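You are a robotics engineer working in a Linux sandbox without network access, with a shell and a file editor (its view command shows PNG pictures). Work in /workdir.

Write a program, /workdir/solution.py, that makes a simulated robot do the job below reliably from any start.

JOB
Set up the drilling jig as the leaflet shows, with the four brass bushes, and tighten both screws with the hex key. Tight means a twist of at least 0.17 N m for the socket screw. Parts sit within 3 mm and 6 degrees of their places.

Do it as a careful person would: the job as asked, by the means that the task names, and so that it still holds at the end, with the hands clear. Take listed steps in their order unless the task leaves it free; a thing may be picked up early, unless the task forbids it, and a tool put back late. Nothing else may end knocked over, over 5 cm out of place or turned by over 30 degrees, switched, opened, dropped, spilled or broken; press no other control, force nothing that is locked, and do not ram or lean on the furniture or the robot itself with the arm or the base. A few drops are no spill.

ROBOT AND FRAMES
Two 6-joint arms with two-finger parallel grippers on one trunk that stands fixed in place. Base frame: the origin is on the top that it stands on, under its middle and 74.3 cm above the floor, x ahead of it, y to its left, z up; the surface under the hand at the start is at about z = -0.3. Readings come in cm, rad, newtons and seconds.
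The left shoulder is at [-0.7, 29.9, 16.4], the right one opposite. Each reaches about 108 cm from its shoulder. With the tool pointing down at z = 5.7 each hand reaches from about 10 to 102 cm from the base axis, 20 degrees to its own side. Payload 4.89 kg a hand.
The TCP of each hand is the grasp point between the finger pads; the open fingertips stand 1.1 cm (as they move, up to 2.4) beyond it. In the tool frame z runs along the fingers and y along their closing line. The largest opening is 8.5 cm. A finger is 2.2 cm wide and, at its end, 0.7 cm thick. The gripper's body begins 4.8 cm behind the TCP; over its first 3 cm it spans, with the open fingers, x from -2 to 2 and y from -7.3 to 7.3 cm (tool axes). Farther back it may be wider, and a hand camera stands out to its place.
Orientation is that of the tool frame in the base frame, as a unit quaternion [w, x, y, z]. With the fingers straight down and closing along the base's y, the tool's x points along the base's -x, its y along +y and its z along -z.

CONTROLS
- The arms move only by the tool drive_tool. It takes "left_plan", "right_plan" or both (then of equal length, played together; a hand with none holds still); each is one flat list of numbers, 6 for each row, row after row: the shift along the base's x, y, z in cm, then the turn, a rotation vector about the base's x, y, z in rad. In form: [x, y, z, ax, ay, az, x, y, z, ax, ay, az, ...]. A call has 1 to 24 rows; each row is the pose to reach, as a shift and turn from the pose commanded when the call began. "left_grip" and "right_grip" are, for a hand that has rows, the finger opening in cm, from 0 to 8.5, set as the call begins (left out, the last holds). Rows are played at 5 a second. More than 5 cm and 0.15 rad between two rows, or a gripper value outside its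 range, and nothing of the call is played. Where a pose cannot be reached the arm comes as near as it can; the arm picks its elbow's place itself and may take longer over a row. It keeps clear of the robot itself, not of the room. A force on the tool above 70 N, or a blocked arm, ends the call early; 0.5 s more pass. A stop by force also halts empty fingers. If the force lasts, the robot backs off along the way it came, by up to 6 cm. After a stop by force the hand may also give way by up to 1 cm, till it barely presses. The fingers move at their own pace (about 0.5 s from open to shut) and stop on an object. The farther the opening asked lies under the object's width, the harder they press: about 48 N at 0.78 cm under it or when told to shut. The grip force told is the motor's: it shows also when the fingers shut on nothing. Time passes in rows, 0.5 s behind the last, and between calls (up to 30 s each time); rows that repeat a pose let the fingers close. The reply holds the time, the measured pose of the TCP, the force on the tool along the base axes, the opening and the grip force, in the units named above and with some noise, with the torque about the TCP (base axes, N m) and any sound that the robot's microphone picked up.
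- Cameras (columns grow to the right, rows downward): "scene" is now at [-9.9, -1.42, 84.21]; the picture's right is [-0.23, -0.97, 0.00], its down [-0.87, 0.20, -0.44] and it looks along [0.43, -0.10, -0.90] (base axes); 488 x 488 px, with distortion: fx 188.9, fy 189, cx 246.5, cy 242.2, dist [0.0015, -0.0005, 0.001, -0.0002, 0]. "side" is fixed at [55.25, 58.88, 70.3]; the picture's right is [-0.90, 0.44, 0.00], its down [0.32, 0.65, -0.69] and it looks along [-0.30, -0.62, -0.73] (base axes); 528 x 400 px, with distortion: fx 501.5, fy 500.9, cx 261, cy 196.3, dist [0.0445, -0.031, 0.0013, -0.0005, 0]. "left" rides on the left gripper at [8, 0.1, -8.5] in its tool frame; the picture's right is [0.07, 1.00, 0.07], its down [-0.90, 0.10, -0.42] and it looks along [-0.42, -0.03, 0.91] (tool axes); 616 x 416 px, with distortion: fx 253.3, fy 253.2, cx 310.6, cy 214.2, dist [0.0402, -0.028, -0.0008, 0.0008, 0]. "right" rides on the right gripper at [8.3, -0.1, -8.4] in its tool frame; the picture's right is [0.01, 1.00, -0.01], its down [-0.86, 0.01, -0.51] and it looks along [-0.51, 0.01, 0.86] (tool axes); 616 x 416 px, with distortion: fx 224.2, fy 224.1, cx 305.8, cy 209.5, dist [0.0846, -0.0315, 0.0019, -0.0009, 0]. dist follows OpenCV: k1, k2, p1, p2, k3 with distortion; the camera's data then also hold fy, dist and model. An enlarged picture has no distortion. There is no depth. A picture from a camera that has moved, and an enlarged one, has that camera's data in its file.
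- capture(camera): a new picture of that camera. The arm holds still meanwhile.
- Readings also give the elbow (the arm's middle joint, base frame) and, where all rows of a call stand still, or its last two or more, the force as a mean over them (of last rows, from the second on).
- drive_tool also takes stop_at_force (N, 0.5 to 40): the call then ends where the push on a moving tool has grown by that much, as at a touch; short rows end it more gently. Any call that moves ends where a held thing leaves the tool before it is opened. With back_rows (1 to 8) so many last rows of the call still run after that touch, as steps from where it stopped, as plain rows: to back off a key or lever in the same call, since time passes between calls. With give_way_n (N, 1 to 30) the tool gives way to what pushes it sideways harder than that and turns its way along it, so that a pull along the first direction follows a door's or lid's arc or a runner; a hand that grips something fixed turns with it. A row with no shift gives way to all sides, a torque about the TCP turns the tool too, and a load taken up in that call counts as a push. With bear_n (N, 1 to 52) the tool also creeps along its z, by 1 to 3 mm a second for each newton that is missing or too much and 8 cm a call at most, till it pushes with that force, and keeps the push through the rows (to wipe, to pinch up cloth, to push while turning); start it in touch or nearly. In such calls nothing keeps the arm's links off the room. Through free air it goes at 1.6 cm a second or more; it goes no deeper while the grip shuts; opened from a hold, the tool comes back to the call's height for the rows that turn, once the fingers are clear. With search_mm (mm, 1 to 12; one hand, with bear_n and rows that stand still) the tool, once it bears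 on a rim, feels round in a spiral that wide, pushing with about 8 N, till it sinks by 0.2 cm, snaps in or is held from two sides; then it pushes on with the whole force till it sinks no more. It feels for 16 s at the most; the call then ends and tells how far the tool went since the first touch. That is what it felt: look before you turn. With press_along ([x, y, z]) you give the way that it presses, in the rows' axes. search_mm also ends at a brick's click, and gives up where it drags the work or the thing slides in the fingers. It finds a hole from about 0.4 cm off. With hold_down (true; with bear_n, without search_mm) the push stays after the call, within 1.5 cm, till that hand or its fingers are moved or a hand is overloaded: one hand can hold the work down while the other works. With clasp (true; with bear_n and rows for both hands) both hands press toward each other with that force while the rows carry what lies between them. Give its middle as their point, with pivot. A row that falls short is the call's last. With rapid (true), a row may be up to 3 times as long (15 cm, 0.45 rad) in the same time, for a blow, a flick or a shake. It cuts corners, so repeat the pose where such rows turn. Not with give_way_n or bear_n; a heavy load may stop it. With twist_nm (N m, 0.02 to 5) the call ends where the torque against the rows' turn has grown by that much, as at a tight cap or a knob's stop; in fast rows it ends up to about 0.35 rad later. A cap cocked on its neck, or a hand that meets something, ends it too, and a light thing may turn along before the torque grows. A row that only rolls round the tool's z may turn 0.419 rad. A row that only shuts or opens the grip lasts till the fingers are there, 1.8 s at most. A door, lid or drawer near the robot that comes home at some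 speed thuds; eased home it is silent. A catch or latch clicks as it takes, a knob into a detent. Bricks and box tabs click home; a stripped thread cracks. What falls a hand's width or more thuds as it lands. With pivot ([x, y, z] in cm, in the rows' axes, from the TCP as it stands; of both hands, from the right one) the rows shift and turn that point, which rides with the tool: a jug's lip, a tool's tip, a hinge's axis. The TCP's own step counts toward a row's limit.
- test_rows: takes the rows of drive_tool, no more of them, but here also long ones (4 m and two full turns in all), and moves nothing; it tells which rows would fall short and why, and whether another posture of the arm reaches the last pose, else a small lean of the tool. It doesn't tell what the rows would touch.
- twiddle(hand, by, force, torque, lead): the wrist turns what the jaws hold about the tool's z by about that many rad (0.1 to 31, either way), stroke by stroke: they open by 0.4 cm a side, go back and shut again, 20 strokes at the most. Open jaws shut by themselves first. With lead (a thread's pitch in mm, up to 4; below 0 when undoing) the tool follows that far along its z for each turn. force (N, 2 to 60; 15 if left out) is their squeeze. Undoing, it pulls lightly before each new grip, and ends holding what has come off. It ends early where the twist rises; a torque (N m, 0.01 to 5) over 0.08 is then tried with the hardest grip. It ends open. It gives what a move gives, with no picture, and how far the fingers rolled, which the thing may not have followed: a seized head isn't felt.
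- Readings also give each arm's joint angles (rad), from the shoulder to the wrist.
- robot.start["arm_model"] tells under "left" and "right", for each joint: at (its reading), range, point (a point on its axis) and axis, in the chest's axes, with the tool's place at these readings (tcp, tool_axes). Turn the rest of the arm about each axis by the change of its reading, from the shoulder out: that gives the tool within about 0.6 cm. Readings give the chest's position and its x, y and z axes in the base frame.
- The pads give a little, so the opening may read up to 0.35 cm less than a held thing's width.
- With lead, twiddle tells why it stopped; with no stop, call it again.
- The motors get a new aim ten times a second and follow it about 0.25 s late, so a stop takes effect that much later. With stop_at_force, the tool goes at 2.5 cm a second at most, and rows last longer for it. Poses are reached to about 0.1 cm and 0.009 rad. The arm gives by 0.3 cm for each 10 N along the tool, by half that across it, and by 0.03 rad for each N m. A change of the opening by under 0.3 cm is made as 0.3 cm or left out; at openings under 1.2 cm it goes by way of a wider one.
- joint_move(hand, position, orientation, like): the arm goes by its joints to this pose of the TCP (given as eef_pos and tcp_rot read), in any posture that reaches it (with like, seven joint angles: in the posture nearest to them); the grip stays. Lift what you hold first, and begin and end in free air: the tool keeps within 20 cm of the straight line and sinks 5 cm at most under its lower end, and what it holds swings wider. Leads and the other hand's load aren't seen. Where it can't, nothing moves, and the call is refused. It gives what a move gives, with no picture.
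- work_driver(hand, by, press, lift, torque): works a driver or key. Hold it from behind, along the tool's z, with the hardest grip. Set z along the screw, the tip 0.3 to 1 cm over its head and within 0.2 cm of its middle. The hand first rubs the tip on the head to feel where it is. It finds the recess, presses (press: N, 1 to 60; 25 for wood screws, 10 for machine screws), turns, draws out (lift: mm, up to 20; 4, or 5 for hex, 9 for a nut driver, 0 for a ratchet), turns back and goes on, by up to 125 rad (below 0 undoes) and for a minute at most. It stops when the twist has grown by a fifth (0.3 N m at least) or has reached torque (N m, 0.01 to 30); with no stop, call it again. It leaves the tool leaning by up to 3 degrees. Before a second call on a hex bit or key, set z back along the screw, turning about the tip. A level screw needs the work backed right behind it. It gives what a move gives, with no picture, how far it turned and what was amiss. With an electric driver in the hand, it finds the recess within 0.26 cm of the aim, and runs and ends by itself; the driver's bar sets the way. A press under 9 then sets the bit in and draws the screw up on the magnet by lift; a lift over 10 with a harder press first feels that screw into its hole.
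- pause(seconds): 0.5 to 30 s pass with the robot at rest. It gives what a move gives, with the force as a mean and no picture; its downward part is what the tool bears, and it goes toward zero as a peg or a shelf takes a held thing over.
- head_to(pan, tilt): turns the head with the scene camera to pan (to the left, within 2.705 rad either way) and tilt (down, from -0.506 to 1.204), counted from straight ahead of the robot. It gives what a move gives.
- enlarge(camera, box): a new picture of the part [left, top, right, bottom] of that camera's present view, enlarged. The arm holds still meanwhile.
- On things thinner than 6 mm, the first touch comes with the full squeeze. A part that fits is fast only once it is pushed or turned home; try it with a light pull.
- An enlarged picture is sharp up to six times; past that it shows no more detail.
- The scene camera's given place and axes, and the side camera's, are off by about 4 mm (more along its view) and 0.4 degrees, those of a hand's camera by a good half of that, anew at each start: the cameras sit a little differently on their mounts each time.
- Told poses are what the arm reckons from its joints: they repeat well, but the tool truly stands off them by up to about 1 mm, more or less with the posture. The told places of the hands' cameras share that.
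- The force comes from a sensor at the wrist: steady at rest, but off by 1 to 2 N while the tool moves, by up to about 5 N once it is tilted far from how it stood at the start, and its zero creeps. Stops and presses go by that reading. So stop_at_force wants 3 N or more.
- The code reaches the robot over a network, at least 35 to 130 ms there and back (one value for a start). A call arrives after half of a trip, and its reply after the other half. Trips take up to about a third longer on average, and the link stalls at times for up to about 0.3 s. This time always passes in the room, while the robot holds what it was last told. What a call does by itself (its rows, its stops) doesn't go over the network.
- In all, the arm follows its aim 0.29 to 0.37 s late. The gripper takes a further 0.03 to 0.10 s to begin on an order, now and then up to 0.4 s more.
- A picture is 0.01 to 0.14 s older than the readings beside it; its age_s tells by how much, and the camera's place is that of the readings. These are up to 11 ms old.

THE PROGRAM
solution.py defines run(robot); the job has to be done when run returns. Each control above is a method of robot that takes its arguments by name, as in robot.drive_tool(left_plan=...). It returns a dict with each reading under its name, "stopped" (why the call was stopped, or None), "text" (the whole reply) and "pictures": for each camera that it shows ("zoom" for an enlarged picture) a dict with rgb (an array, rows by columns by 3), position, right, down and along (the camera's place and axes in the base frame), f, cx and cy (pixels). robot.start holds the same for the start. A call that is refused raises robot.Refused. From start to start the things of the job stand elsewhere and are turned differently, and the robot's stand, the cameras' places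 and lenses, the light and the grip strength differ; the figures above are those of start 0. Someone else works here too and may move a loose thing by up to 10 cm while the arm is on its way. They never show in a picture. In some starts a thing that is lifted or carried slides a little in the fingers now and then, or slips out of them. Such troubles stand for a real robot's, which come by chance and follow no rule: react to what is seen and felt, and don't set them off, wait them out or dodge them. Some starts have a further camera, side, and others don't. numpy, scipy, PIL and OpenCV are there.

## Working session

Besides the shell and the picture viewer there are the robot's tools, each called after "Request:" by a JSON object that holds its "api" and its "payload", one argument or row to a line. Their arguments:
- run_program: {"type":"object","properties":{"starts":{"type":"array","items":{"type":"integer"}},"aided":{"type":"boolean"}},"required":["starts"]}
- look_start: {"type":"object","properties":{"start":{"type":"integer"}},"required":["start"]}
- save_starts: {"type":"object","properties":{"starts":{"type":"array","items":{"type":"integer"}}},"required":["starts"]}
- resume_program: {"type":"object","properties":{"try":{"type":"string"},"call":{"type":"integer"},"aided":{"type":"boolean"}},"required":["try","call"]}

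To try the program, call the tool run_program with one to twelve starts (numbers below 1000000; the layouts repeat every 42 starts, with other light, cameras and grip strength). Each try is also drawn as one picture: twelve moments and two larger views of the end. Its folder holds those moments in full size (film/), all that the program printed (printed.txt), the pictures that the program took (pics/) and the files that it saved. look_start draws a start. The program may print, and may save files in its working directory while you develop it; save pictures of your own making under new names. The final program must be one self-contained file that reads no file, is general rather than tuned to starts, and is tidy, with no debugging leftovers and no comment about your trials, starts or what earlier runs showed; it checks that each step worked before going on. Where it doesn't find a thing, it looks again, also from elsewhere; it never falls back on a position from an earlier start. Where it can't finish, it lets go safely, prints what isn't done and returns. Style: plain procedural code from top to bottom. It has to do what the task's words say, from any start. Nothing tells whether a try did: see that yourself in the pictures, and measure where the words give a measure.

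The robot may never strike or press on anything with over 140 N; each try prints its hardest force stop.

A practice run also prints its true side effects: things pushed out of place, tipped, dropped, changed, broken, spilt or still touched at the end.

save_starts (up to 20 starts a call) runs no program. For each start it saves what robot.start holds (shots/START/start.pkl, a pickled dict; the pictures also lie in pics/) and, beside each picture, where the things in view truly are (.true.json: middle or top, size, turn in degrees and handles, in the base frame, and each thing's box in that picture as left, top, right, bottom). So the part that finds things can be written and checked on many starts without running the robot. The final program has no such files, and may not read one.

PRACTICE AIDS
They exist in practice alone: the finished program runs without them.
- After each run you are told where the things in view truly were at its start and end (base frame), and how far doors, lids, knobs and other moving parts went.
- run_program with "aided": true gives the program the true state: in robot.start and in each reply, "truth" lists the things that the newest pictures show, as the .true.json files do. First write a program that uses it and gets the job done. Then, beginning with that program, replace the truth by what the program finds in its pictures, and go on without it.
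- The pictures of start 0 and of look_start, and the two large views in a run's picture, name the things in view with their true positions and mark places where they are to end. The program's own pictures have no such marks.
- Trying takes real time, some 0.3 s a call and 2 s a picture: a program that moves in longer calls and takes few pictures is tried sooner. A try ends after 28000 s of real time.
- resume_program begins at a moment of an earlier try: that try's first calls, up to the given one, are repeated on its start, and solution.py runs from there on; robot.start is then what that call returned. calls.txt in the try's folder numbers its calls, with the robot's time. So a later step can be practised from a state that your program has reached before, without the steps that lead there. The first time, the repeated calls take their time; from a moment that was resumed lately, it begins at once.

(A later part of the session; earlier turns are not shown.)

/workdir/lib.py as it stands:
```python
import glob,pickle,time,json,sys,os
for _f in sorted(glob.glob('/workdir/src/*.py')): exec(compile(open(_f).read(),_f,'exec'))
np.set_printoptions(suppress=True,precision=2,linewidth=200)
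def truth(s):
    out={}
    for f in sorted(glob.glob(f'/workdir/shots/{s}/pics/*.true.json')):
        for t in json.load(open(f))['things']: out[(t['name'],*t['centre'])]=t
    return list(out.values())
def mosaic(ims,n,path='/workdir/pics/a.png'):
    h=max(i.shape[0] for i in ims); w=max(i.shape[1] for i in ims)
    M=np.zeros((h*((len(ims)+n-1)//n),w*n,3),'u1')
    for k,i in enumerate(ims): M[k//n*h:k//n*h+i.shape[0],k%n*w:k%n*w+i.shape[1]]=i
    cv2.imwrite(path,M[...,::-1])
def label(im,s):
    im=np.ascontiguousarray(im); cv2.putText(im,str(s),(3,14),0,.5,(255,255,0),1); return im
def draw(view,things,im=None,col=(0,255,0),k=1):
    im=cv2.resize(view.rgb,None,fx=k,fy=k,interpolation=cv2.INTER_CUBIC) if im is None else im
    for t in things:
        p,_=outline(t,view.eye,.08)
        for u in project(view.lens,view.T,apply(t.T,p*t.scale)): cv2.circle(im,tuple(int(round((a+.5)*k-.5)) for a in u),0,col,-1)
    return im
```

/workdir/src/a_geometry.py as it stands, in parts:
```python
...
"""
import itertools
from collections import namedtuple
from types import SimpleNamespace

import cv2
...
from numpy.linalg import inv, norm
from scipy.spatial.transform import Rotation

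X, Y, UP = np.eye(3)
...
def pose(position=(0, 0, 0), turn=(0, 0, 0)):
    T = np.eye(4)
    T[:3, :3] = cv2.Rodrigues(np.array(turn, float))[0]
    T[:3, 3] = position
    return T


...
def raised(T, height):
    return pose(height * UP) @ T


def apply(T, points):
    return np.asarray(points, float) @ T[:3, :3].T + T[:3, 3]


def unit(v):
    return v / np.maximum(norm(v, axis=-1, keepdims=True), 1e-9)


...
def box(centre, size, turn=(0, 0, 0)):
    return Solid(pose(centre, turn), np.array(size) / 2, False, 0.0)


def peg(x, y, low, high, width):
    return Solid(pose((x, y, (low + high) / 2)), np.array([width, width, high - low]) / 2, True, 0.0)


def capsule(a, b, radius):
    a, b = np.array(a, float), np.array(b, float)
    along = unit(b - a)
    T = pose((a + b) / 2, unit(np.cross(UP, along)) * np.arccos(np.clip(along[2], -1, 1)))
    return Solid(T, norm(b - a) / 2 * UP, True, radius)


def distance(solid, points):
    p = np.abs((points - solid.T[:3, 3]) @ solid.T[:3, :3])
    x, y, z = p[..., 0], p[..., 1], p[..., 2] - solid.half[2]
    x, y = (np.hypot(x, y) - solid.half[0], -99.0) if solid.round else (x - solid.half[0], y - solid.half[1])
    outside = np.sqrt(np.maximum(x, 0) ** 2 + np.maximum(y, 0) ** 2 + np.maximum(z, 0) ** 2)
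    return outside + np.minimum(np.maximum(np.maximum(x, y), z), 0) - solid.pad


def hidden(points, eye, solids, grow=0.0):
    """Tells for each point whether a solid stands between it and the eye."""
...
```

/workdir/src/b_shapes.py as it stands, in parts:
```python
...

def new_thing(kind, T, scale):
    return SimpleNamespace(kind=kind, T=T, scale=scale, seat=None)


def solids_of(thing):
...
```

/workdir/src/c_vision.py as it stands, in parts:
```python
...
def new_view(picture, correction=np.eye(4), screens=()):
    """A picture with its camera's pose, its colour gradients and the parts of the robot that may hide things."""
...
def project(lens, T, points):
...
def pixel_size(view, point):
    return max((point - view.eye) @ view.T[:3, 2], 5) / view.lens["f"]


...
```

View /workdir/pics/a.png

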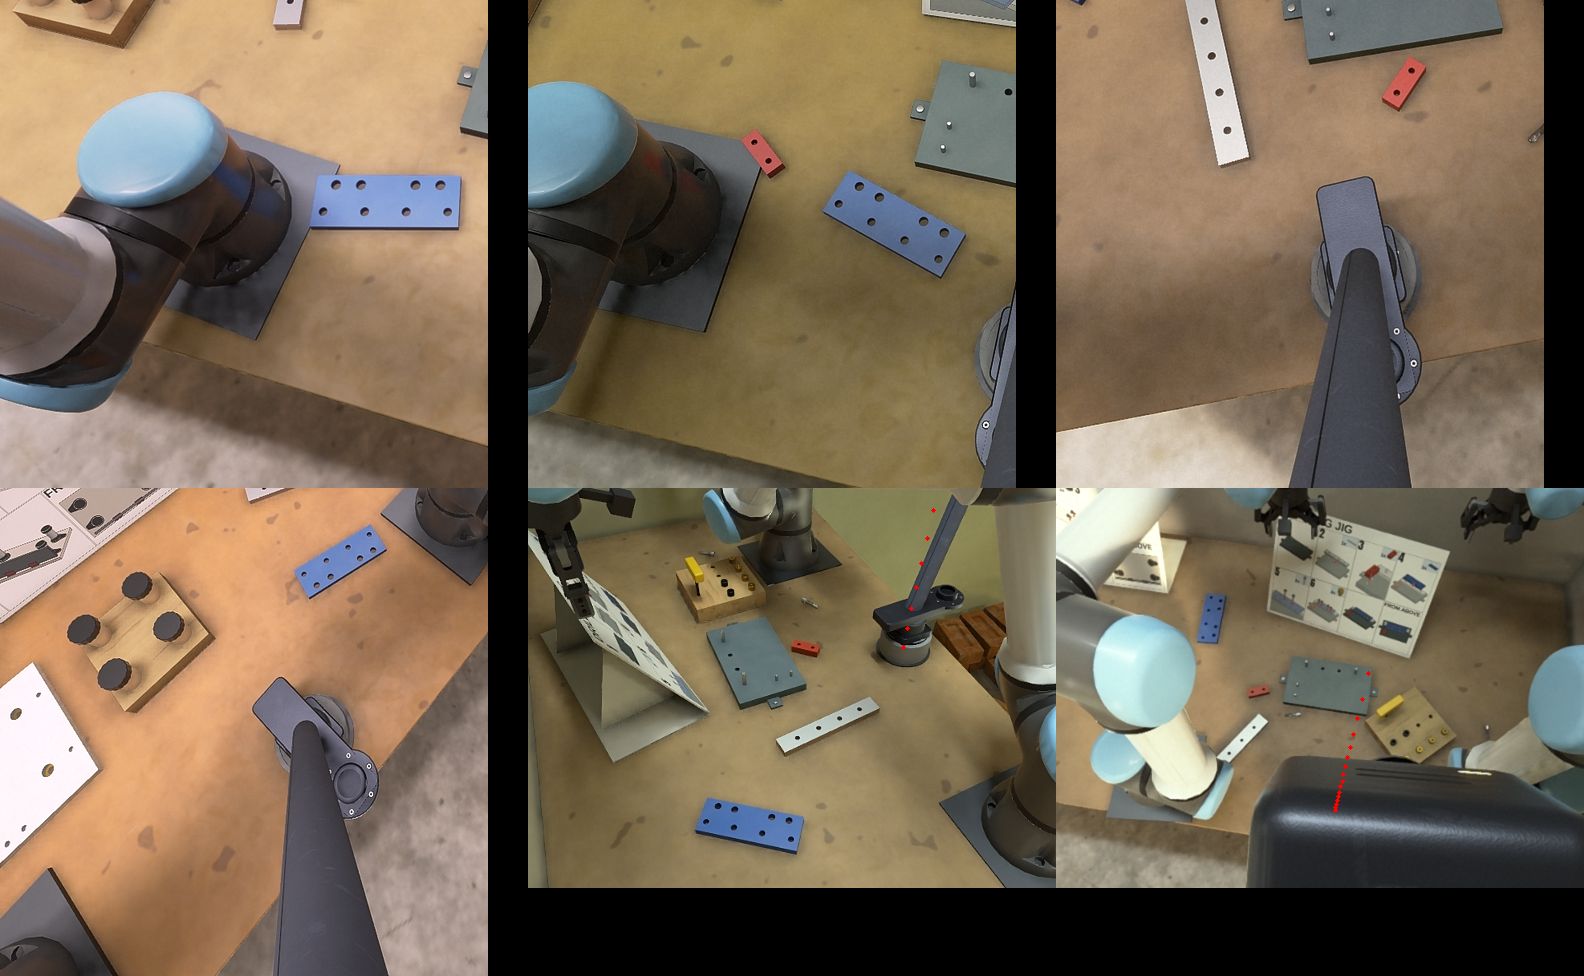

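```bash
cd /workdir && cat > src/d_arm.py <<'E'
# ---------------------------------------------------------------- the arms

SHOULDER = np.array([6.0, -42.0, 16.4])
MIRROR = {"right": np.array([1, 1, 1]), "left": np.array([1, -1, 1])}
UPPER_ARM, FOREARM, WRIST_OFFSET, WRIST_LINK, TOOL_LENGTH = 42.5, 39.2, 13.4, 10.0, 24.2
JOINT_LOW = np.array([-2.9, -1.55, 0.25, -1.08, 0.35, -2.98])
JOINT_HIGH = np.array([2.9, 1.85, 2.75, 4.68, 2.65, 2.98])
PARKED = np.array([1.57, 0.04, 0.33, 1.9, 2.5, 0.0])
BODY = [peg(0, 0, -2, 8, 9.5), box((-2, 0, 8.5), (17, 5.5, 3)), capsule((0, 0, 10), (-13, 0, 78), 2.2),
        peg(6, -42, -2, 3, 15), peg(6, 42, -2, 3, 15), peg(6, -42, 3, 23, 12), peg(6, 42, 3, 23, 12)]
HEAD = capsule((-13, -4, 84), (-13, 4, 84), 9)
BODY_GAP = 3.5
LINK_RADII = np.array([6, 5, 5.5, 3.8, 4, 4, 4, 4])
LINK_BALLS = np.array([3, 10, 3, 12, 4, 4, 3, 3])


def arm_links(hand, q):
    """The tool's poses and the ends of the links, for rows of joint angles."""
    q = np.atleast_2d(q).T[:, :, None]
    out = np.cos(q[0]) * X + np.sin(q[0]) * Y
    side = np.cross(UP, out)
    pitch = q[1] + q[2] - q[3]
    upper, fore, link, normal = (np.sin(a) * out + np.cos(a) * UP for a in (q[1], q[1] + q[2], pitch + np.pi / 2, pitch))
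    z = side * np.cos(q[4]) - normal * np.sin(q[4])
    x = -link * np.cos(q[5]) - np.cross(z, link) * np.sin(q[5])
    elbow = SHOULDER + 0.7 * side + UPPER_ARM * upper
    first = elbow + FOREARM * fore
    second = first + (WRIST_OFFSET - 0.7) * side
    wrist = second + WRIST_LINK * link
    ends = [(SHOULDER + 3.8 * side, SHOULDER + 15.8 * side), (SHOULDER + 13.8 * side, SHOULDER + 13.8 * side + 40 * upper),
            (elbow + 2 * side, elbow + 14 * side), (elbow, first), (first - 2 * side, second),
            (second - link, wrist + link), (wrist - 2 * z, wrist + 6 * z), (wrist + 8 * z, wrist + 15 * z)]
    x, z, tcp = (v * MIRROR[hand] for v in (x, z, wrist + TOOL_LENGTH * z))
    T = np.tile(np.eye(4), (len(tcp), 1, 1))
    T[:, :3] = np.stack([x, np.cross(z, x), z, tcp], 2)
    return T, np.array(ends).transpose(2, 0, 1, 3) * MIRROR[hand]


def joints_for(hand, T):
    """Joint angles for tool poses; not a number where a pose is out of reach."""
    T = np.reshape(T, (-1, 4, 4))
    x, z, tcp = (T[:, :3, k] * MIRROR[hand] for k in (0, 2, 3))
    wrist = tcp - TOOL_LENGTH * z - SHOULDER
    with np.errstate(invalid="ignore"):
        radial = np.sqrt(wrist[:, 0] ** 2 + wrist[:, 1] ** 2 - WRIST_OFFSET ** 2)
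        swing = np.arctan2(wrist[:, 1], wrist[:, 0]) - np.arctan2(WRIST_OFFSET, radial)
        out = np.outer(np.cos(swing), X) + np.outer(np.sin(swing), Y)
        pitch = np.arctan2(-(z * out).sum(1), -z[:, 2])
        link = np.cos(pitch)[:, None] * out - np.outer(np.sin(pitch), UP)
        r, h = radial - WRIST_LINK * np.cos(pitch), wrist[:, 2] + WRIST_LINK * np.sin(pitch)
        bend = np.arccos((r * r + h * h - UPPER_ARM ** 2 - FOREARM ** 2) / (2 * UPPER_ARM * FOREARM))
        lean = np.arctan2(r, h) - np.arctan2(FOREARM * np.sin(bend), UPPER_ARM + FOREARM * np.cos(bend))
        q = np.stack([swing, lean, bend, (lean + bend - pitch + 1.3) % (2 * np.pi) - 1.3, np.arccos((z * np.cross(UP, out)).sum(1)),
                      np.arctan2(-(x * np.cross(z, link)).sum(1), -(x * link).sum(1))], 1)
    q[~(np.all((q > JOINT_LOW) & (q < JOINT_HIGH), 1) & (radial > 8))] = np.nan
    return q


def fingertip(opening):
    """How far the fingertips stand beyond the TCP."""
    return np.sqrt(5.75 ** 2 - (opening / 2 - 0.55) ** 2) - 3.3


def hand_balls(opening):
    """The gripper and its camera as rows of centre and radius in the tool frame."""
    tip, half = fingertip(opening), opening / 2
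    finger = [(x, half + 0.72, tip - 0.75 - z, 0.72) for x in (-0.42, 0.42) for z in (0, 0.8, 1.6, 2.4)]
    finger += [(x, half + y, tip - 0.1, 0.1) for x in (-1.02, 1.02) for y in (0.1, 0.7)]
    finger += [(0, half + 1.3, tip - 4.6, 1.6), (0, half / 2 + 2.6, tip - 7, 2.5), (0, half / 4 + 4.6, -8, 2.5)]
    finger = np.array(finger)
    return np.vstack([finger, finger * [1, -1, 1, 1], [(0, 0, -7.5, 3), (5.5, 0, -11.5, 2), (8.7, 0, -9.5, 2.8)]])


def thing_balls(thing):
    balls = []
    for solid in solids_of(thing):
        radius = solid.half[0] if solid.round else solid.half.min()
        spans = [np.linspace(-h, h, int(1.6 + 1.6 * h / radius)) for h in np.maximum(solid.half - radius, 0)]
        balls += [(*apply(solid.T, p), radius) for p in itertools.product(*spans)]
    return np.array(balls)


def arm_solids(arm):
    T, ends = arm_links(arm.hand, arm.q)
    hand = box((2.5, 0, -5), (16, 15, 15))
    return [capsule(a, b, r) for (a, b), r in zip(ends[0], LINK_RADII)] + [hand._replace(T=T[0] @ hand.T)]


def finger_solids(arm):
    tip, half = fingertip(arm.opening), arm.opening / 2
    parts = [part for side in (-1, 1) for part in (box((0, side * (half + 0.75), tip - 2), (2.3, 1.6, 4.1)),
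                                                   box((0, side * (half + 1.5), tip - 7), (3.4, 3.6, 6.4)))]
    return [part._replace(T=arm.T @ part.T) for part in parts + [box((0, 0, -9), (4, 15, 8.4))]]


def least_gap(solids, centres, radii):
    """For each row of balls, the smallest distance to any of the solids (6 at the most)."""
    gap = np.full(len(centres), 6.0)
    middle = centres.mean(0)
    spread = norm(centres - middle, axis=2).max(0) + radii + 6
    for solid in solids:
        near = distance(solid, middle) < spread
        if near.any():
            gap = np.minimum(gap, (distance(solid, centres[:, near]) - radii[near]).min(1))
    return gap


def clearance(world, arm, q, balls, spare=()):
    """For each row of joint angles, how far the arm and the balls that ride on its tool keep off everything.

    The table counts only for the larger balls, so that fingers and parts may come down to it.
    """
    result = np.full(len(q), -9.0)
    valid = ~np.isnan(q[:, 0])
    if not valid.any():
        return result
    T, ends = arm_links(arm.hand, q[valid])
    links = np.concatenate([np.linspace(ends[:, k, 0], ends[:, k, 1], n, axis=1) for k, n in enumerate(LINK_BALLS)], 1)
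    owner = np.r_[np.repeat(np.arange(8), LINK_BALLS), np.full(len(balls), 8)]
    centres = np.concatenate([links, balls[:, :3] @ T[:, :3, :3].transpose(0, 2, 1) + T[:, None, :3, 3]], 1)
    radii = np.r_[np.repeat(LINK_RADII, LINK_BALLS) + 1, balls[:, 3]]
    room = world.walls + [s for t in world.things if t not in spare and t is not arm.held for s in solids_of(t)]
    other = next(a for a in world.arms if a is not arm)
    outer, large = owner >= 3, radii > 1.2
    gaps = [least_gap(room, centres[:, owner >= 2], radii[owner >= 2]),
            (centres[:, large, 2] - radii[large]).min(1) - world.floor,
            3 * (least_gap(BODY + [HEAD], centres[:, outer], radii[outer]) + 1 - BODY_GAP),
            3 * (least_gap(arm_solids(other), centres, radii) - BODY_GAP)]
    for near, far in ((owner <= 1, owner >= 5), (owner == 3, owner >= 7)):
        apart = norm(centres[:, near, None] - centres[:, None, far & large], axis=3)
        gaps.append(3 * ((apart - radii[near, None] - radii[far & large]).min((1, 2)) + 2 - BODY_GAP))
    result[valid] = np.min(gaps, 0)
    return result


def route(world, arm, goal, balls):
    """Joint waypoints from where the arm is to the goal, clear of everything; None if there are none."""
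    ends = np.array([arm.q, goal])
    poses = arm_links(arm.hand, ends)[0]
    needed = np.minimum(clearance(world, arm, ends, balls) - 0.2, 2.5)
    weights = np.array([60, 60, 50, 30, 25, 12])

    def is_clear(a, b):
        q = np.linspace(a, b, int(norm((b - a) * weights) / 1.5) + 2)
        from_ends = norm((q[:, None] - ends) * weights, axis=2)
        same_posture = np.abs(joints_for(arm.hand, arm_links(arm.hand, q[1:])[0]) - q[1:]).max() < 0.01
        return same_posture and np.all(clearance(world, arm, q, balls) > np.minimum((needed + 0.05 * from_ends).min(1), 2.5))

    above = joints_for(arm.hand, [raised(T, h) for T in poses for h in (6, 14, 26, 40)])
    share = world.random.random((400, 1))
    between = np.nanmean([ends[0], above[3]], 0) * share + np.nanmean([goal, above[7]], 0) * (1 - share)
    extra = np.vstack([above, np.clip(between + world.random.normal(0, 0.4, (400, 6)), JOINT_LOW + 0.05, JOINT_HIGH - 0.05)])
    if is_clear(*ends):
        return ends
    nodes = np.vstack([ends, extra[clearance(world, arm, extra, balls) > min(needed.min() + 1, 2.5)][:80]])
    cost = norm((nodes[:, None] - nodes) * weights, axis=2) ** 1.2 + 40
    checked = set()
    for _ in range(400):
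        length, following = dijkstra(cost, indices=1, return_predecessors=True)
        if np.isinf(length[0]):
            break
        path = [0]
        while path[-1] != 1:
            a, b = path[-1], following[path[-1]]
            if (a, b) not in checked and not is_clear(nodes[a], nodes[b]):
                cost[a, b] = cost[b, a] = np.inf
                break
            checked.add((a, b))
            path.append(b)
        else:
            return nodes[path]
    return None


E
python3 - <<'E'
s=open('/workdir/src/a_geometry.py').read()
s=s.replace("import itertools\n","import functools\nimport itertools\n").replace("from scipy.spatial","from scipy.sparse.csgraph import dijkstra\nfrom scipy.spatial")
s=s.replace("from types import SimpleNamespace\n","from types import SimpleNamespace\n")
open('/workdir/src/a_geometry.py','w').write(s)
s=open('/workdir/src/b_shapes.py').read()
s=s.replace("""def new_thing(kind, T, scale):
    return SimpleNamespace(kind=kind,""","""def new_thing(kind, T, scale):
    return SimpleNamespace(identity=object(), kind=kind,""")
open('/workdir/src/b_shapes.py','w').write(s)
E
cat > t.py <<'E'
from lib import *
import re
d=pickle.load(open('runs/008_start2/probe.pkl','rb'))
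A=SimpleNamespace(hand='right',held=None);B=SimpleNamespace(hand='left',q=np.array([1.0,0,.5,.5,1.2,0]))
w=SimpleNamespace(arms=[A,B],walls=[],things=[],floor=-50)
out={}
for k,Q,t in d:
    c=clearance(w,A,Q,hand_balls(8.5))
    m=re.search(r'\(row (\d+): ([^;]*)',t)
    if m:
        i=int(m[1])-1
        if np.isnan(joints_for('right',arm_links('right',Q[:i+1])[0])).any() or Q[i,4]<0: continue
        out.setdefault((k,m[2][:40]),[]).append(c[:i+1].min())
        if c[:i+1].min()>0 and 'meet' in m[2]: print(k,m[2][18:],Q[i],arm_links('right',Q[i])[0][0][:3,3],c[:i+1].min().round(1))
    else: out.setdefault('ok',[]).append(c.min())
for k,v in out.items(): print(k,len(v),np.percentile(v,[0,10,50,90,100]))
E
python3 t.py
```

```text
0  the robot's body [ 0.35 -1.04  2.44  1.39  1.57  1.55] [ 12.46 -25.32  20.55] 0.4
0  the robot's body [-0.78 -1.02  2.41  1.33  1.71  1.95] [ 20.86 -42.57  21.25] 1.5
0  the robot's body [-0.65 -0.14  2.58  1.66  2.   -0.4 ] [ 16.91 -46.18   5.94] 3.6
1  the robot's body [-0.77 -1.05  2.45  1.4   1.57 -0.11] [ 23.84 -40.66  20.08] 6.0
1  the robot's body [-1.9  -0.66  2.62  1.66  1.31 -2.44] [ 20.46 -60.6    9.95] 1.6
1  the robot's body [-0.57 -1.12  2.42  1.3   1.57 -2.64] [ 21.28 -35.84  21.09] 2.1
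2  the robot's body [ 0.94 -0.39  2.34  1.12  1.89 -0.28] [  7.35 -30.39  18.42] 3.0
1  the robot's body [-0.53 -0.98  2.48  1.51  1.57  1.38] [ 24.78 -37.52  18.51] 1.1
5  the robot's body [1.15 0.71 1.52 2.63 1.31 2.58] [19.13 36.29  6.72] 3.0
0  the robot's body [-0.08 -0.88  2.62  1.74  1.57  1.39] [ 22.89 -29.99  12.5 ] 1.0
5  the robot's body [ 1.17  0.68  1.61  2.77  1.36 -0.39] [18.47 34.97  6.77] 2.5
1  the robot's body [-0.83 -0.96  2.4   1.43  1.57 -2.28] [ 25.26 -43.29  21.73] 6.0
2  the robot's body [-1.03 -0.7   2.49  1.38  1.42  0.34] [ 26.1  -42.24  14.44] 0.1
0  the robot's body [-0.79 -0.97  2.62  1.65  1.57 -2.84] [ 25.39 -42.45  13.24] 5.9
0  the robot's body [-0.83 -0.93  2.54  1.66  1.58 -2.92] [ 26.66 -45.2   16.61] 6.0
0  the robot's body [-0.86 -0.98  2.54  1.73  1.97 -1.98] [ 20.45 -52.85  20.39] 6.0
1  the robot's body [-0.77 -0.96  2.49  1.41  1.63 -0.44] [ 22.46 -41.35  17.17] 0.8
6  the robot's body [1.23 0.72 1.47 2.3  1.6  0.29] [18.27 30.47  2.37] 1.3
2  the robot's body [-1.18 -0.56  2.45  1.31  1.48  0.13] [ 24.14 -45.2   14.51] 2.5
5  the robot's body [ 1.26  1.03  0.58  1.31  2.01 -0.93] [26.88 33.83 12.91] 6.0
0  the robot's body [-0.71 -0.97  2.45  1.47  1.57  0.23] [ 25.27 -40.83  19.95] 6.0
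0  the robot's body [ 0.28 -1.05  2.44  1.4   1.57 -2.12] [ 13.72 -25.86  20.26] 0.5
5  the robot's body [ 1.28  0.62  1.46  2.08  1.5  -1.48] [11.09 28.62  7.82] 0.3
6  the robot's body [1.23 0.74 1.45 2.2  1.57 0.16] [16.68 28.98  0.45] 1.2
0  the robot's body [-1.81 -0.61  2.3   1.08  1.31  0.35] [ 22.91 -55.74  21.67] 6.0
5  the robot's body [1.21 0.8  1.27 2.07 1.57 2.95] [19.72 32.94  3.  ] 1.5
1  the robot's body [-0.42 -1.13  2.46  1.33  1.57 -2.81] [ 20.19 -33.63  19.54] 0.8
1  the robot's body [-0.77 -0.93  2.58  1.96  1.92  0.82] [ 24.95 -53.46  20.31] 6.0
1  the robot's body [-1.91 -0.37  2.48  1.3   1.58 -0.01] [ 15.79 -53.43  11.92] 1.3
2  the robot's body [-0.04 -0.89  2.61  1.72  1.57  1.8 ] [ 22.31 -29.21  13.2 ] 1.1
6  the robot's body [1.25 0.72 1.49 2.22 1.57 0.94] [15.52 28.11  0.52] 0.5
0  the robot's body [-1.8  -0.78  2.43  1.31  1.5   0.2 ] [ 18.25 -55.76  17.51] 4.1
1  the robot's body [-0.9  -0.69  2.34  1.19  1.44 -2.89] [ 25.26 -39.67  20.09] 6.0
2  the robot's body [-0.16 -0.96  2.44  1.37  1.49 -2.46] [ 19.88 -28.58  19.39] 1.7
0  the robot's body [-0.67 -0.6   2.37  1.24  1.4  -2.86] [ 25.52 -35.04  18.22] 6.0
1  the robot's body [-1.83 -1.05  2.45  1.4   1.57 -0.83] [ 15.91 -56.89  20.17] 1.8
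2  the robot's body [-0.71 -0.98  2.48  1.5   1.57 -0.95] [ 25.27 -40.84  18.81] 3.1
0  the robot's body [-0.47 -1.11  2.41  1.3   1.57 -0.78] [ 20.61 -34.39  21.56] 1.1
1  the robot's body [-0.83 -0.97  2.5   1.53  1.57 -2.75] [ 25.35 -43.3   17.75] 6.0
3  the robot's body [ 0.01 -1.03  2.29  1.04  1.35  0.77] [ 11.4  -23.37  24.91] 6.0
5  the robot's body [1.26 0.67 1.5  2.17 1.57 0.79] [14.6  27.52  3.32] 0.6
0  the robot's body [-0.47 -0.89  2.58  1.68  1.57 -1.76] [ 26.18 -37.26  14.44] 2.0
1  the robot's body [-1.42 -0.94  2.38  1.21  1.35 -2.38] [ 25.86 -47.94  21.54] 0.7
5  the robot's body [1.22 0.87 1.18 2.04 1.57 2.54] [20.   35.16  1.83] 2.0
6  the robot's body [1.24 0.73 1.46 2.2  1.57 0.89] [16.34 28.7   0.81] 0.9
5  the robot's body [ 1.25  1.05  0.74  1.46  2.15 -1.  ] [30.41 32.08  6.27] 1.7
2  the robot's body [-0.53 -0.93  2.46  1.4   1.49 -2.62] [ 23.86 -34.67  17.97] 1.8
0  the robot's body [-1.07 -0.82  2.51  1.49  1.38 -2.38] [ 28.   -44.56  15.45] 0.4
1  the robot's body [ 0.18 -0.57  2.37  1.18  1.24  0.42] [ 12.2  -19.36  18.85] 1.3
5  the robot's body [1.22 0.92 1.07 1.99 1.57 0.57] [20.86 37.33  2.12] 1.3
1  the robot's body [-0.97 -0.8   2.37  1.25  1.68 -0.3 ] [ 20.85 -44.44  19.92] 5.6
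0  the robot's body [ 0.59 -0.43  2.49  1.39  1.76 -0.24] [  9.55 -29.11  11.82] 1.9
0  the robot's body [-1.35 -0.85  2.47  1.42  1.76 -0.73] [ 17.31 -51.93  17.19] 0.4
0  the robot's body [-0.85 -0.97  2.59  1.73  1.62 -2.71] [ 26.21 -46.61  15.73] 6.0
1  the robot's body [ 0.33 -0.88  2.63  1.75  1.57 -1.64] [ 16.66 -24.22  12.42] 0.8
ok 41 [-28.77 -14.92  -6.68   6.     6.  ]
(1, "the arm would meet the robot's body") 55 [-10.96  -8.82  -3.51   4.22   6.  ]
(3, "the arm would meet the robot's body") 52 [-18.85 -16.95 -13.29  -9.15   6.  ]
(4, 'joint 6 at its end (1 is at the shoulder') 12 [-10.64  -4.77   6.     6.     6.  ]
(5, 'the arm would meet the other arm') 60 [-15.55 -12.27  -6.97  -2.48  -0.74]
(6, "the arm would meet the robot's body") 24 [-9.39 -6.65 -3.27  0.78  1.31]
(0, "the arm would meet the robot's body") 60 [-10.44  -8.14  -2.35   5.88   6.  ]
(2, "the arm would meet the robot's body") 56 [-11.77  -8.88  -4.34   0.63   3.1 ]
(4, "the arm would meet the robot's body") 58 [-19.65 -16.76 -12.62  -8.99  -6.1 ]
(6, 'the arm would meet the other arm') 60 [-16.05 -12.06  -7.6   -3.56  -1.34]
(5, "the arm would meet the robot's body") 25 [-9.88 -6.45 -1.76  2.25  6.  ]
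(3, 'joint 6 at its end (1 is at the shoulder') 22 [-10.65   6.     6.     6.     6.  ]
(4, 'the arm would meet the other arm') 7 [-30.48 -28.61 -26.35 -16.03  -8.66]
(6, 'joint 6 at its end (1 is at the shoulder') 15 [5.81 6.   6.   6.   6.  ]
(0, 'joint 6 at its end (1 is at the shoulder') 5 [-6.73 -6.16  6.    6.    6.  ]
(5, 'joint 6 at its end (1 is at the shoulder') 14 [2.67 4.55 6.   6.   6.  ]
(2, 'joint 6 at its end (1 is at the shoulder') 5 [1.28 3.17 6.   6.   6.  ]
(3, 'the arm would meet the other arm') 5 [-27.63 -27.11 -24.16 -16.01 -12.08]
(1, 'joint 6 at its end (1 is at the shoulder') 4 [6. 6. 6. 6. 6.]
```

```bash
cd /workdir && python3 - <<'E'
s=open('/workdir/src/d_arm.py').read()
a=s.index("BODY = ["); b=s.index("BODY_GAP =")
s=s[:a]+'''MAST = [peg(0, 0, -2, 8, 9.5), box((-2, 0, 8.5), (17, 5.5, 3)), capsule((0, 0, 10), (-13, 0, 78), 2.2)]
FEET = [peg(6, y, *part) for y in (-42, 42) for part in ((-2, 4, 15.5), (4, 23, 13))]
HEAD = capsule((-13, -4, 84), (-13, 4, 84), 9)
'''+s[b:]
s=s.replace("""            3 * (least_gap(BODY + [HEAD], centres[:, outer], radii[outer]) + 1 - BODY_GAP),
            3 * (least_gap(arm_solids(other), centres, radii) - BODY_GAP)]""","""            3 * (least_gap(FEET, centres[:, outer], radii[outer]) - BODY_GAP),
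            3 * (least_gap(MAST + [HEAD] + arm_solids(other), centres, radii) - BODY_GAP)]""")
open('/workdir/src/d_arm.py','w').write(s)
E
sed -i "s/for k,v in out.items(): print/for k,v in out.items():\n  if 'joint' not in k[1]: print/" t.py; python3 t.py
```

```text
0  the robot's body [ 0.35 -1.04  2.44  1.39  1.57  1.55] [ 12.46 -25.32  20.55] 0.4
1  the robot's body [-1.9  -0.66  2.62  1.66  1.31 -2.44] [ 20.46 -60.6    9.95] 1.6
2  the robot's body [ 0.94 -0.39  2.34  1.12  1.89 -0.28] [  7.35 -30.39  18.42] 0.0
1  the robot's body [-0.53 -0.98  2.48  1.51  1.57  1.38] [ 24.78 -37.52  18.51] 1.1
0  the robot's body [-0.08 -0.88  2.62  1.74  1.57  1.39] [ 22.89 -29.99  12.5 ] 1.0
2  the robot's body [-1.03 -0.7   2.49  1.38  1.42  0.34] [ 26.1  -42.24  14.44] 0.1
2  the robot's body [-1.18 -0.56  2.45  1.31  1.48  0.13] [ 24.14 -45.2   14.51] 2.5
0  the robot's body [ 0.28 -1.05  2.44  1.4   1.57 -2.12] [ 13.72 -25.86  20.26] 0.5
0  the robot's body [-1.81 -0.61  2.3   1.08  1.31  0.35] [ 22.91 -55.74  21.67] 6.0
2  the robot's body [-0.04 -0.89  2.61  1.72  1.57  1.8 ] [ 22.31 -29.21  13.2 ] 1.1
0  the robot's body [-1.8  -0.78  2.43  1.31  1.5   0.2 ] [ 18.25 -55.76  17.51] 4.1
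1  the robot's body [-0.9  -0.69  2.34  1.19  1.44 -2.89] [ 25.26 -39.67  20.09] 5.4
2  the robot's body [-0.16 -0.96  2.44  1.37  1.49 -2.46] [ 19.88 -28.58  19.39] 1.7
0  the robot's body [-0.67 -0.6   2.37  1.24  1.4  -2.86] [ 25.52 -35.04  18.22] 6.0
1  the robot's body [-1.83 -1.05  2.45  1.4   1.57 -0.83] [ 15.91 -56.89  20.17] 1.8
0  the robot's body [-0.47 -1.11  2.41  1.3   1.57 -0.78] [ 20.61 -34.39  21.56] 1.1
3  the robot's body [ 0.01 -1.03  2.29  1.04  1.35  0.77] [ 11.4  -23.37  24.91] 6.0
0  the robot's body [-0.47 -0.89  2.58  1.68  1.57 -1.76] [ 26.18 -37.26  14.44] 2.0
2  the robot's body [-0.53 -0.93  2.46  1.4   1.49 -2.62] [ 23.86 -34.67  17.97] 1.8
1  the robot's body [ 0.18 -0.57  2.37  1.18  1.24  0.42] [ 12.2  -19.36  18.85] 1.3
0  the robot's body [ 0.59 -0.43  2.49  1.39  1.76 -0.24] [  9.55 -29.11  11.82] 0.5
0  the robot's body [-1.35 -0.85  2.47  1.42  1.76 -0.73] [ 17.31 -51.93  17.19] 0.3
1  the robot's body [ 0.33 -0.88  2.63  1.75  1.57 -1.64] [ 16.66 -24.22  12.42] 0.8
ok 41 [-28.77 -16.99  -8.59   6.     6.  ]
(1, "the arm would meet the robot's body") 55 [-17.94 -13.44  -5.94   0.49   5.37]
(3, "the arm would meet the robot's body") 52 [-21.85 -19.95 -16.29 -11.44   6.  ]
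(5, 'the arm would meet the other arm') 60 [-19.4  -15.78 -10.35  -5.84  -5.24]
(6, "the arm would meet the robot's body") 24 [-11.74 -10.32  -8.04  -3.31  -2.9 ]
(0, "the arm would meet the robot's body") 60 [-19.51 -13.27  -4.16   0.55   6.  ]
(2, "the arm would meet the robot's body") 56 [-17.54 -12.76  -5.97  -0.01   2.51]
(4, "the arm would meet the robot's body") 58 [-22.65 -19.76 -15.62 -11.55  -6.1 ]
(6, 'the arm would meet the other arm') 60 [-20.55 -15.97 -10.41  -5.84  -4.78]
(5, "the arm would meet the robot's body") 25 [-13.63 -10.73  -6.02  -2.74  -1.94]
(4, 'the arm would meet the other arm') 7 [-30.48 -28.61 -26.35 -16.03  -8.66]
(3, 'the arm would meet the other arm') 5 [-27.63 -27.11 -24.16 -16.01 -12.08]
```

```bash
cd /workdir && python3 - <<'E'
s=open('/workdir/src/d_arm.py').read()
s=s.replace("""    for near, far in ((owner <= 1, owner >= 5), (owner == 3, owner >= 7)):""","""    for near, far, gap in ((owner <= 1, owner >= 5, 2.5), (owner == 3, owner >= 7, 1)):""").replace(".min((1, 2)) + 2 - BODY_GAP))",".min((1, 2)) - gap))")
open('/workdir/src/d_arm.py','w').write(s)
E
cat > src/b_shapes.py <<'E'
# ---------------------------------------------------------------- the things, at their nominal size

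# holes: (x, y, z, width) of each rim. turns: how often the look repeats in one turn about the thing's z.
# step: the grain of a search for it. bulk: further solids that are in the way but are not looked for.
Shape = namedtuple("Shape", "solids holes turns step bulk", defaults=[[]])

PIN_X, SCREW_X, PIN_Y, JIG_TOP = 6.6, 2.2, 4.22, 0.75
STOP_X, STOP_Y = -8.0, -3.27
PLATE_PIN_Y = 1.2
PLATE_SEATS = [(x, -1.7) for x in (-2.95, 2.95, -5.65, 5.65)]
HOLDER_SEATS = [(x, y) for y in (-5.5, -0.5) for x in (-6, -2, 2, 6)]
KEY_SEAT = (-3.0, 6.0)
ROW = [(-PIN_X, 0.87), (-SCREW_X, 0.91), (SCREW_X, 0.91), (PIN_X, 0.87)]
SHAPES = {
    "jig": Shape([box((0, 0, 0), (22, 13.4, 2 * JIG_TOP))]
                 + [peg(x, PIN_Y, JIG_TOP, JIG_TOP + 3.0, 0.8) for x in (-PIN_X, PIN_X)]
                 + [peg(STOP_X, STOP_Y + y, JIG_TOP, JIG_TOP + 1.4, 0.6) for y in (-1.5, 1.5)],
                 [(x, PIN_Y, JIG_TOP, 0.92) for x in (-SCREW_X, SCREW_X)], 1, 0.4, [box((0, 0, -0.3), (25.6, 2.4, 0.9))]),
    "fence": Shape([box((0, 0, 0), (20, 3.2, 1.4))], [(x, 0, z, d) for x, d in ROW for z in (-0.7, 0.7)], 2, 0.3),
    "stop": Shape([box((0, 0, 0), (2.2, 5.6, 1.6))], [(0, y, z, 0.73) for y in (-1.5, 1.5) for z in (-0.8, 0.8)], 2, 0.25),
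    "plate": Shape([box((0, 0, 0), (15.6, 5.6, 1.2))],
                   [(x, PLATE_PIN_Y, 0.6, d) for x, d in ROW] + [(x, y, 0.6, 1.08) for x, y in PLATE_SEATS], 1, 0.3),
    "screw": Shape([peg(0, 0, 1.3, 2.1, 1.3), peg(0, 0, -2.1, 1.3, 0.76)], [], 1, 0.15),
    "bush": Shape([peg(0, 0, -0.05, 1.15, 1.6), peg(0, 0, -1.15, -0.05, 1.0)], [(0, 0, z, 0.5) for z in (-1.15, 1.15)], 1, 0.15),
    "key": Shape([box((0, 0, 4.6), (7.1, 1.9, 1.9)), peg(0, 0, -5.6, 3.6, 0.64)], [], 2, 0.25),
    "holder": Shape([box((0, 0, 0), (16, 16, 4))], [(x, y, 2, 1.0) for x, y in HOLDER_SEATS] + [(*KEY_SEAT, 2, 0.87)], 1, 0.4),
    "leaflet": Shape([box((0, -2.8, 12.6), (40, 0.1, 28.3), (-0.47, 0, 0))], [], 1, 0.8, [box((0, 6, 9), (40, 6, 18))]),
}


def new_thing(kind, T, scale):
    return SimpleNamespace(identity=object(), kind=kind, T=T, scale=scale, seat=None)


def solids_of(thing):
    out = []
    for solid in SHAPES[thing.kind].solids + SHAPES[thing.kind].bulk:
        T = solid.T.copy()
        T[:3, 3] *= thing.scale
        out.append(solid._replace(T=thing.T @ T, half=solid.half * thing.scale))
    return out


E
git_old=$(python3 - <<'E'
print(open('/dev/null').read())
E
)
cat >> src/b_shapes.py <<'E'
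def outline(thing, eye, spacing):
    """Points and directions, in the thing's own frame at nominal size, along the edges that the eye sees."""
    shape = SHAPES[thing.kind]
    eye = apply(inv(thing.T), eye) / thing.scale
    points, directions = [], []

    def edge(a, b):
        count = int(np.clip(norm(b - a) / spacing, 2, 40))
        points.append(np.linspace(a, b, count + 2)[1:-1])
        directions.append(np.tile(unit(b - a), (count, 1)))

    def rim(centre, radius):
        a = np.linspace(0, 2 * np.pi, int(np.clip(2 * np.pi * radius / spacing, 12, 32)), endpoint=False)
        ring = np.c_[np.cos(a), np.sin(a), 0 * a]
        points.append(centre + radius * ring)
        directions.append(np.cross(UP, ring))

    for solid in shape.solids:
        centre, half = solid.T[:3, 3], solid.half
        if solid.round:
            rim(centre - half * UP, half[0])
            rim(centre + half * UP, half[0])
            to_eye = (eye - centre) * [1, 1, 0]
            sine = min(half[0] / max(norm(to_eye), 1e-6), 1)
            for side in (-1, 1):
                out = half[0] * (sine * unit(to_eye) + side * np.sqrt(1 - sine ** 2) * np.cross(UP, unit(to_eye)))
                edge(centre + out - half * UP, centre + out + half * UP)
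        else:
            for axis, a, b in itertools.product(range(3), (-1, 1), (-1, 1)):
                edge(*apply(solid.T, np.roll([[-1, a, b], [1, a, b]], axis, 1) * half))
    for *centre, width in shape.holes:
        rim(np.array(centre), width / 2)
    points, directions = np.vstack(points), np.vstack(directions)
    keep = ~hidden(points, eye, shape.solids, -0.004)
    keep &= norm(np.cross(directions, unit(points - eye)), axis=1) > 0.3
    return points[keep], directions[keep]


E
cat > t.py <<'E'
from lib import *
d=pickle.load(open('runs/011_start0/close.pkl','rb')); S=.992; Z=-.3
def P(x,y,z,a): return pose((x,y,z),(0,0,np.radians(a)))
f=fit(new_thing('plate',P(44.1,23.1,Z+.6*S,-39),S),[new_view(p) for p in d['plate']],[.5,.5,.001,0,0,.05],reach=.7,mount_play=1); C=f.mount
ims=[]
def crop(v,th,P0,r):
    c=project(v.lens,v.T,P0); r=r/pixel_size(v,P0); k=170/r
    im=draw(v,th,k=k); c=(c*k).astype(int); im=cv2.copyMakeBorder(im,300,300,300,300,0); ims.append(im[c[1]+130:c[1]+470,c[0]+130:c[0]+470])
V=[new_view(p,C) for p in d['holder']]
h=fit(new_thing('holder',P(27.2,-33.9,Z+2*S,-91),S),V,[.5,.5,.001,0,0,.05])
key=new_thing('key',h.T@pose(np.array([*KEY_SEAT,4.0])*S),S); b=[new_thing('bush',h.T@pose(np.array([*x,2.05])*S),S) for x in HOLDER_SEATS[:6]]
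for v in V: crop(v,[key],apply(key.T,[0,0,3]),4.5)
crop(V[2],b,b[1].T[:3,3],2)
V=[new_view(p,C) for p in d['jig']]
j=fit(new_thing('jig',P(29.7,-9.7,Z+.75*S,-93.2),S),V,[.5,.5,.001,0,0,.05])
crop(V[0],[j],apply(j.T,[6.6,4.2,2.3]),2);crop(V[1],[j],apply(j.T,[6.6,4.2,2.3]),2);crop(V[2],[j],apply(j.T,[-8,-1.8,1.3]),1.5)
V=[new_view(p,C) for p in d['screw']]
best=max((fit(new_thing('screw',P(10.4,-21.5,Z+.51,a)@pose(turn=(0,np.radians(84),0)),S),V,[.3,.3,.001,0,0,.2]) for a in range(0,360,15)),key=lambda t:t.match); print(best.match)
for v in V: crop(v,[best],best.T[:3,3],2.5)
v=new_view(d['brass bushhand'][0],C); T=pose((22,0,78-1.45-1.15),(0,0,0))
g=fit(new_thing('bush',T,S),[v],[.2,.2,.2,0,0,0]); print(g.T[:3,3],g.match); crop(v,[g],g.T[:3,3],1.5)
v=new_view(d['hex keyhand'][0],C); g=new_thing('key',pose((22,0,78-.4-5.55),(0,0,-1.571)),S); crop(v,[g],np.array([22,-3,77]),2.5)
mosaic(ims,4)
E
python3 t.py
```

```text
0.5460674157303371
[22.   0.  75.4] 0.0
```

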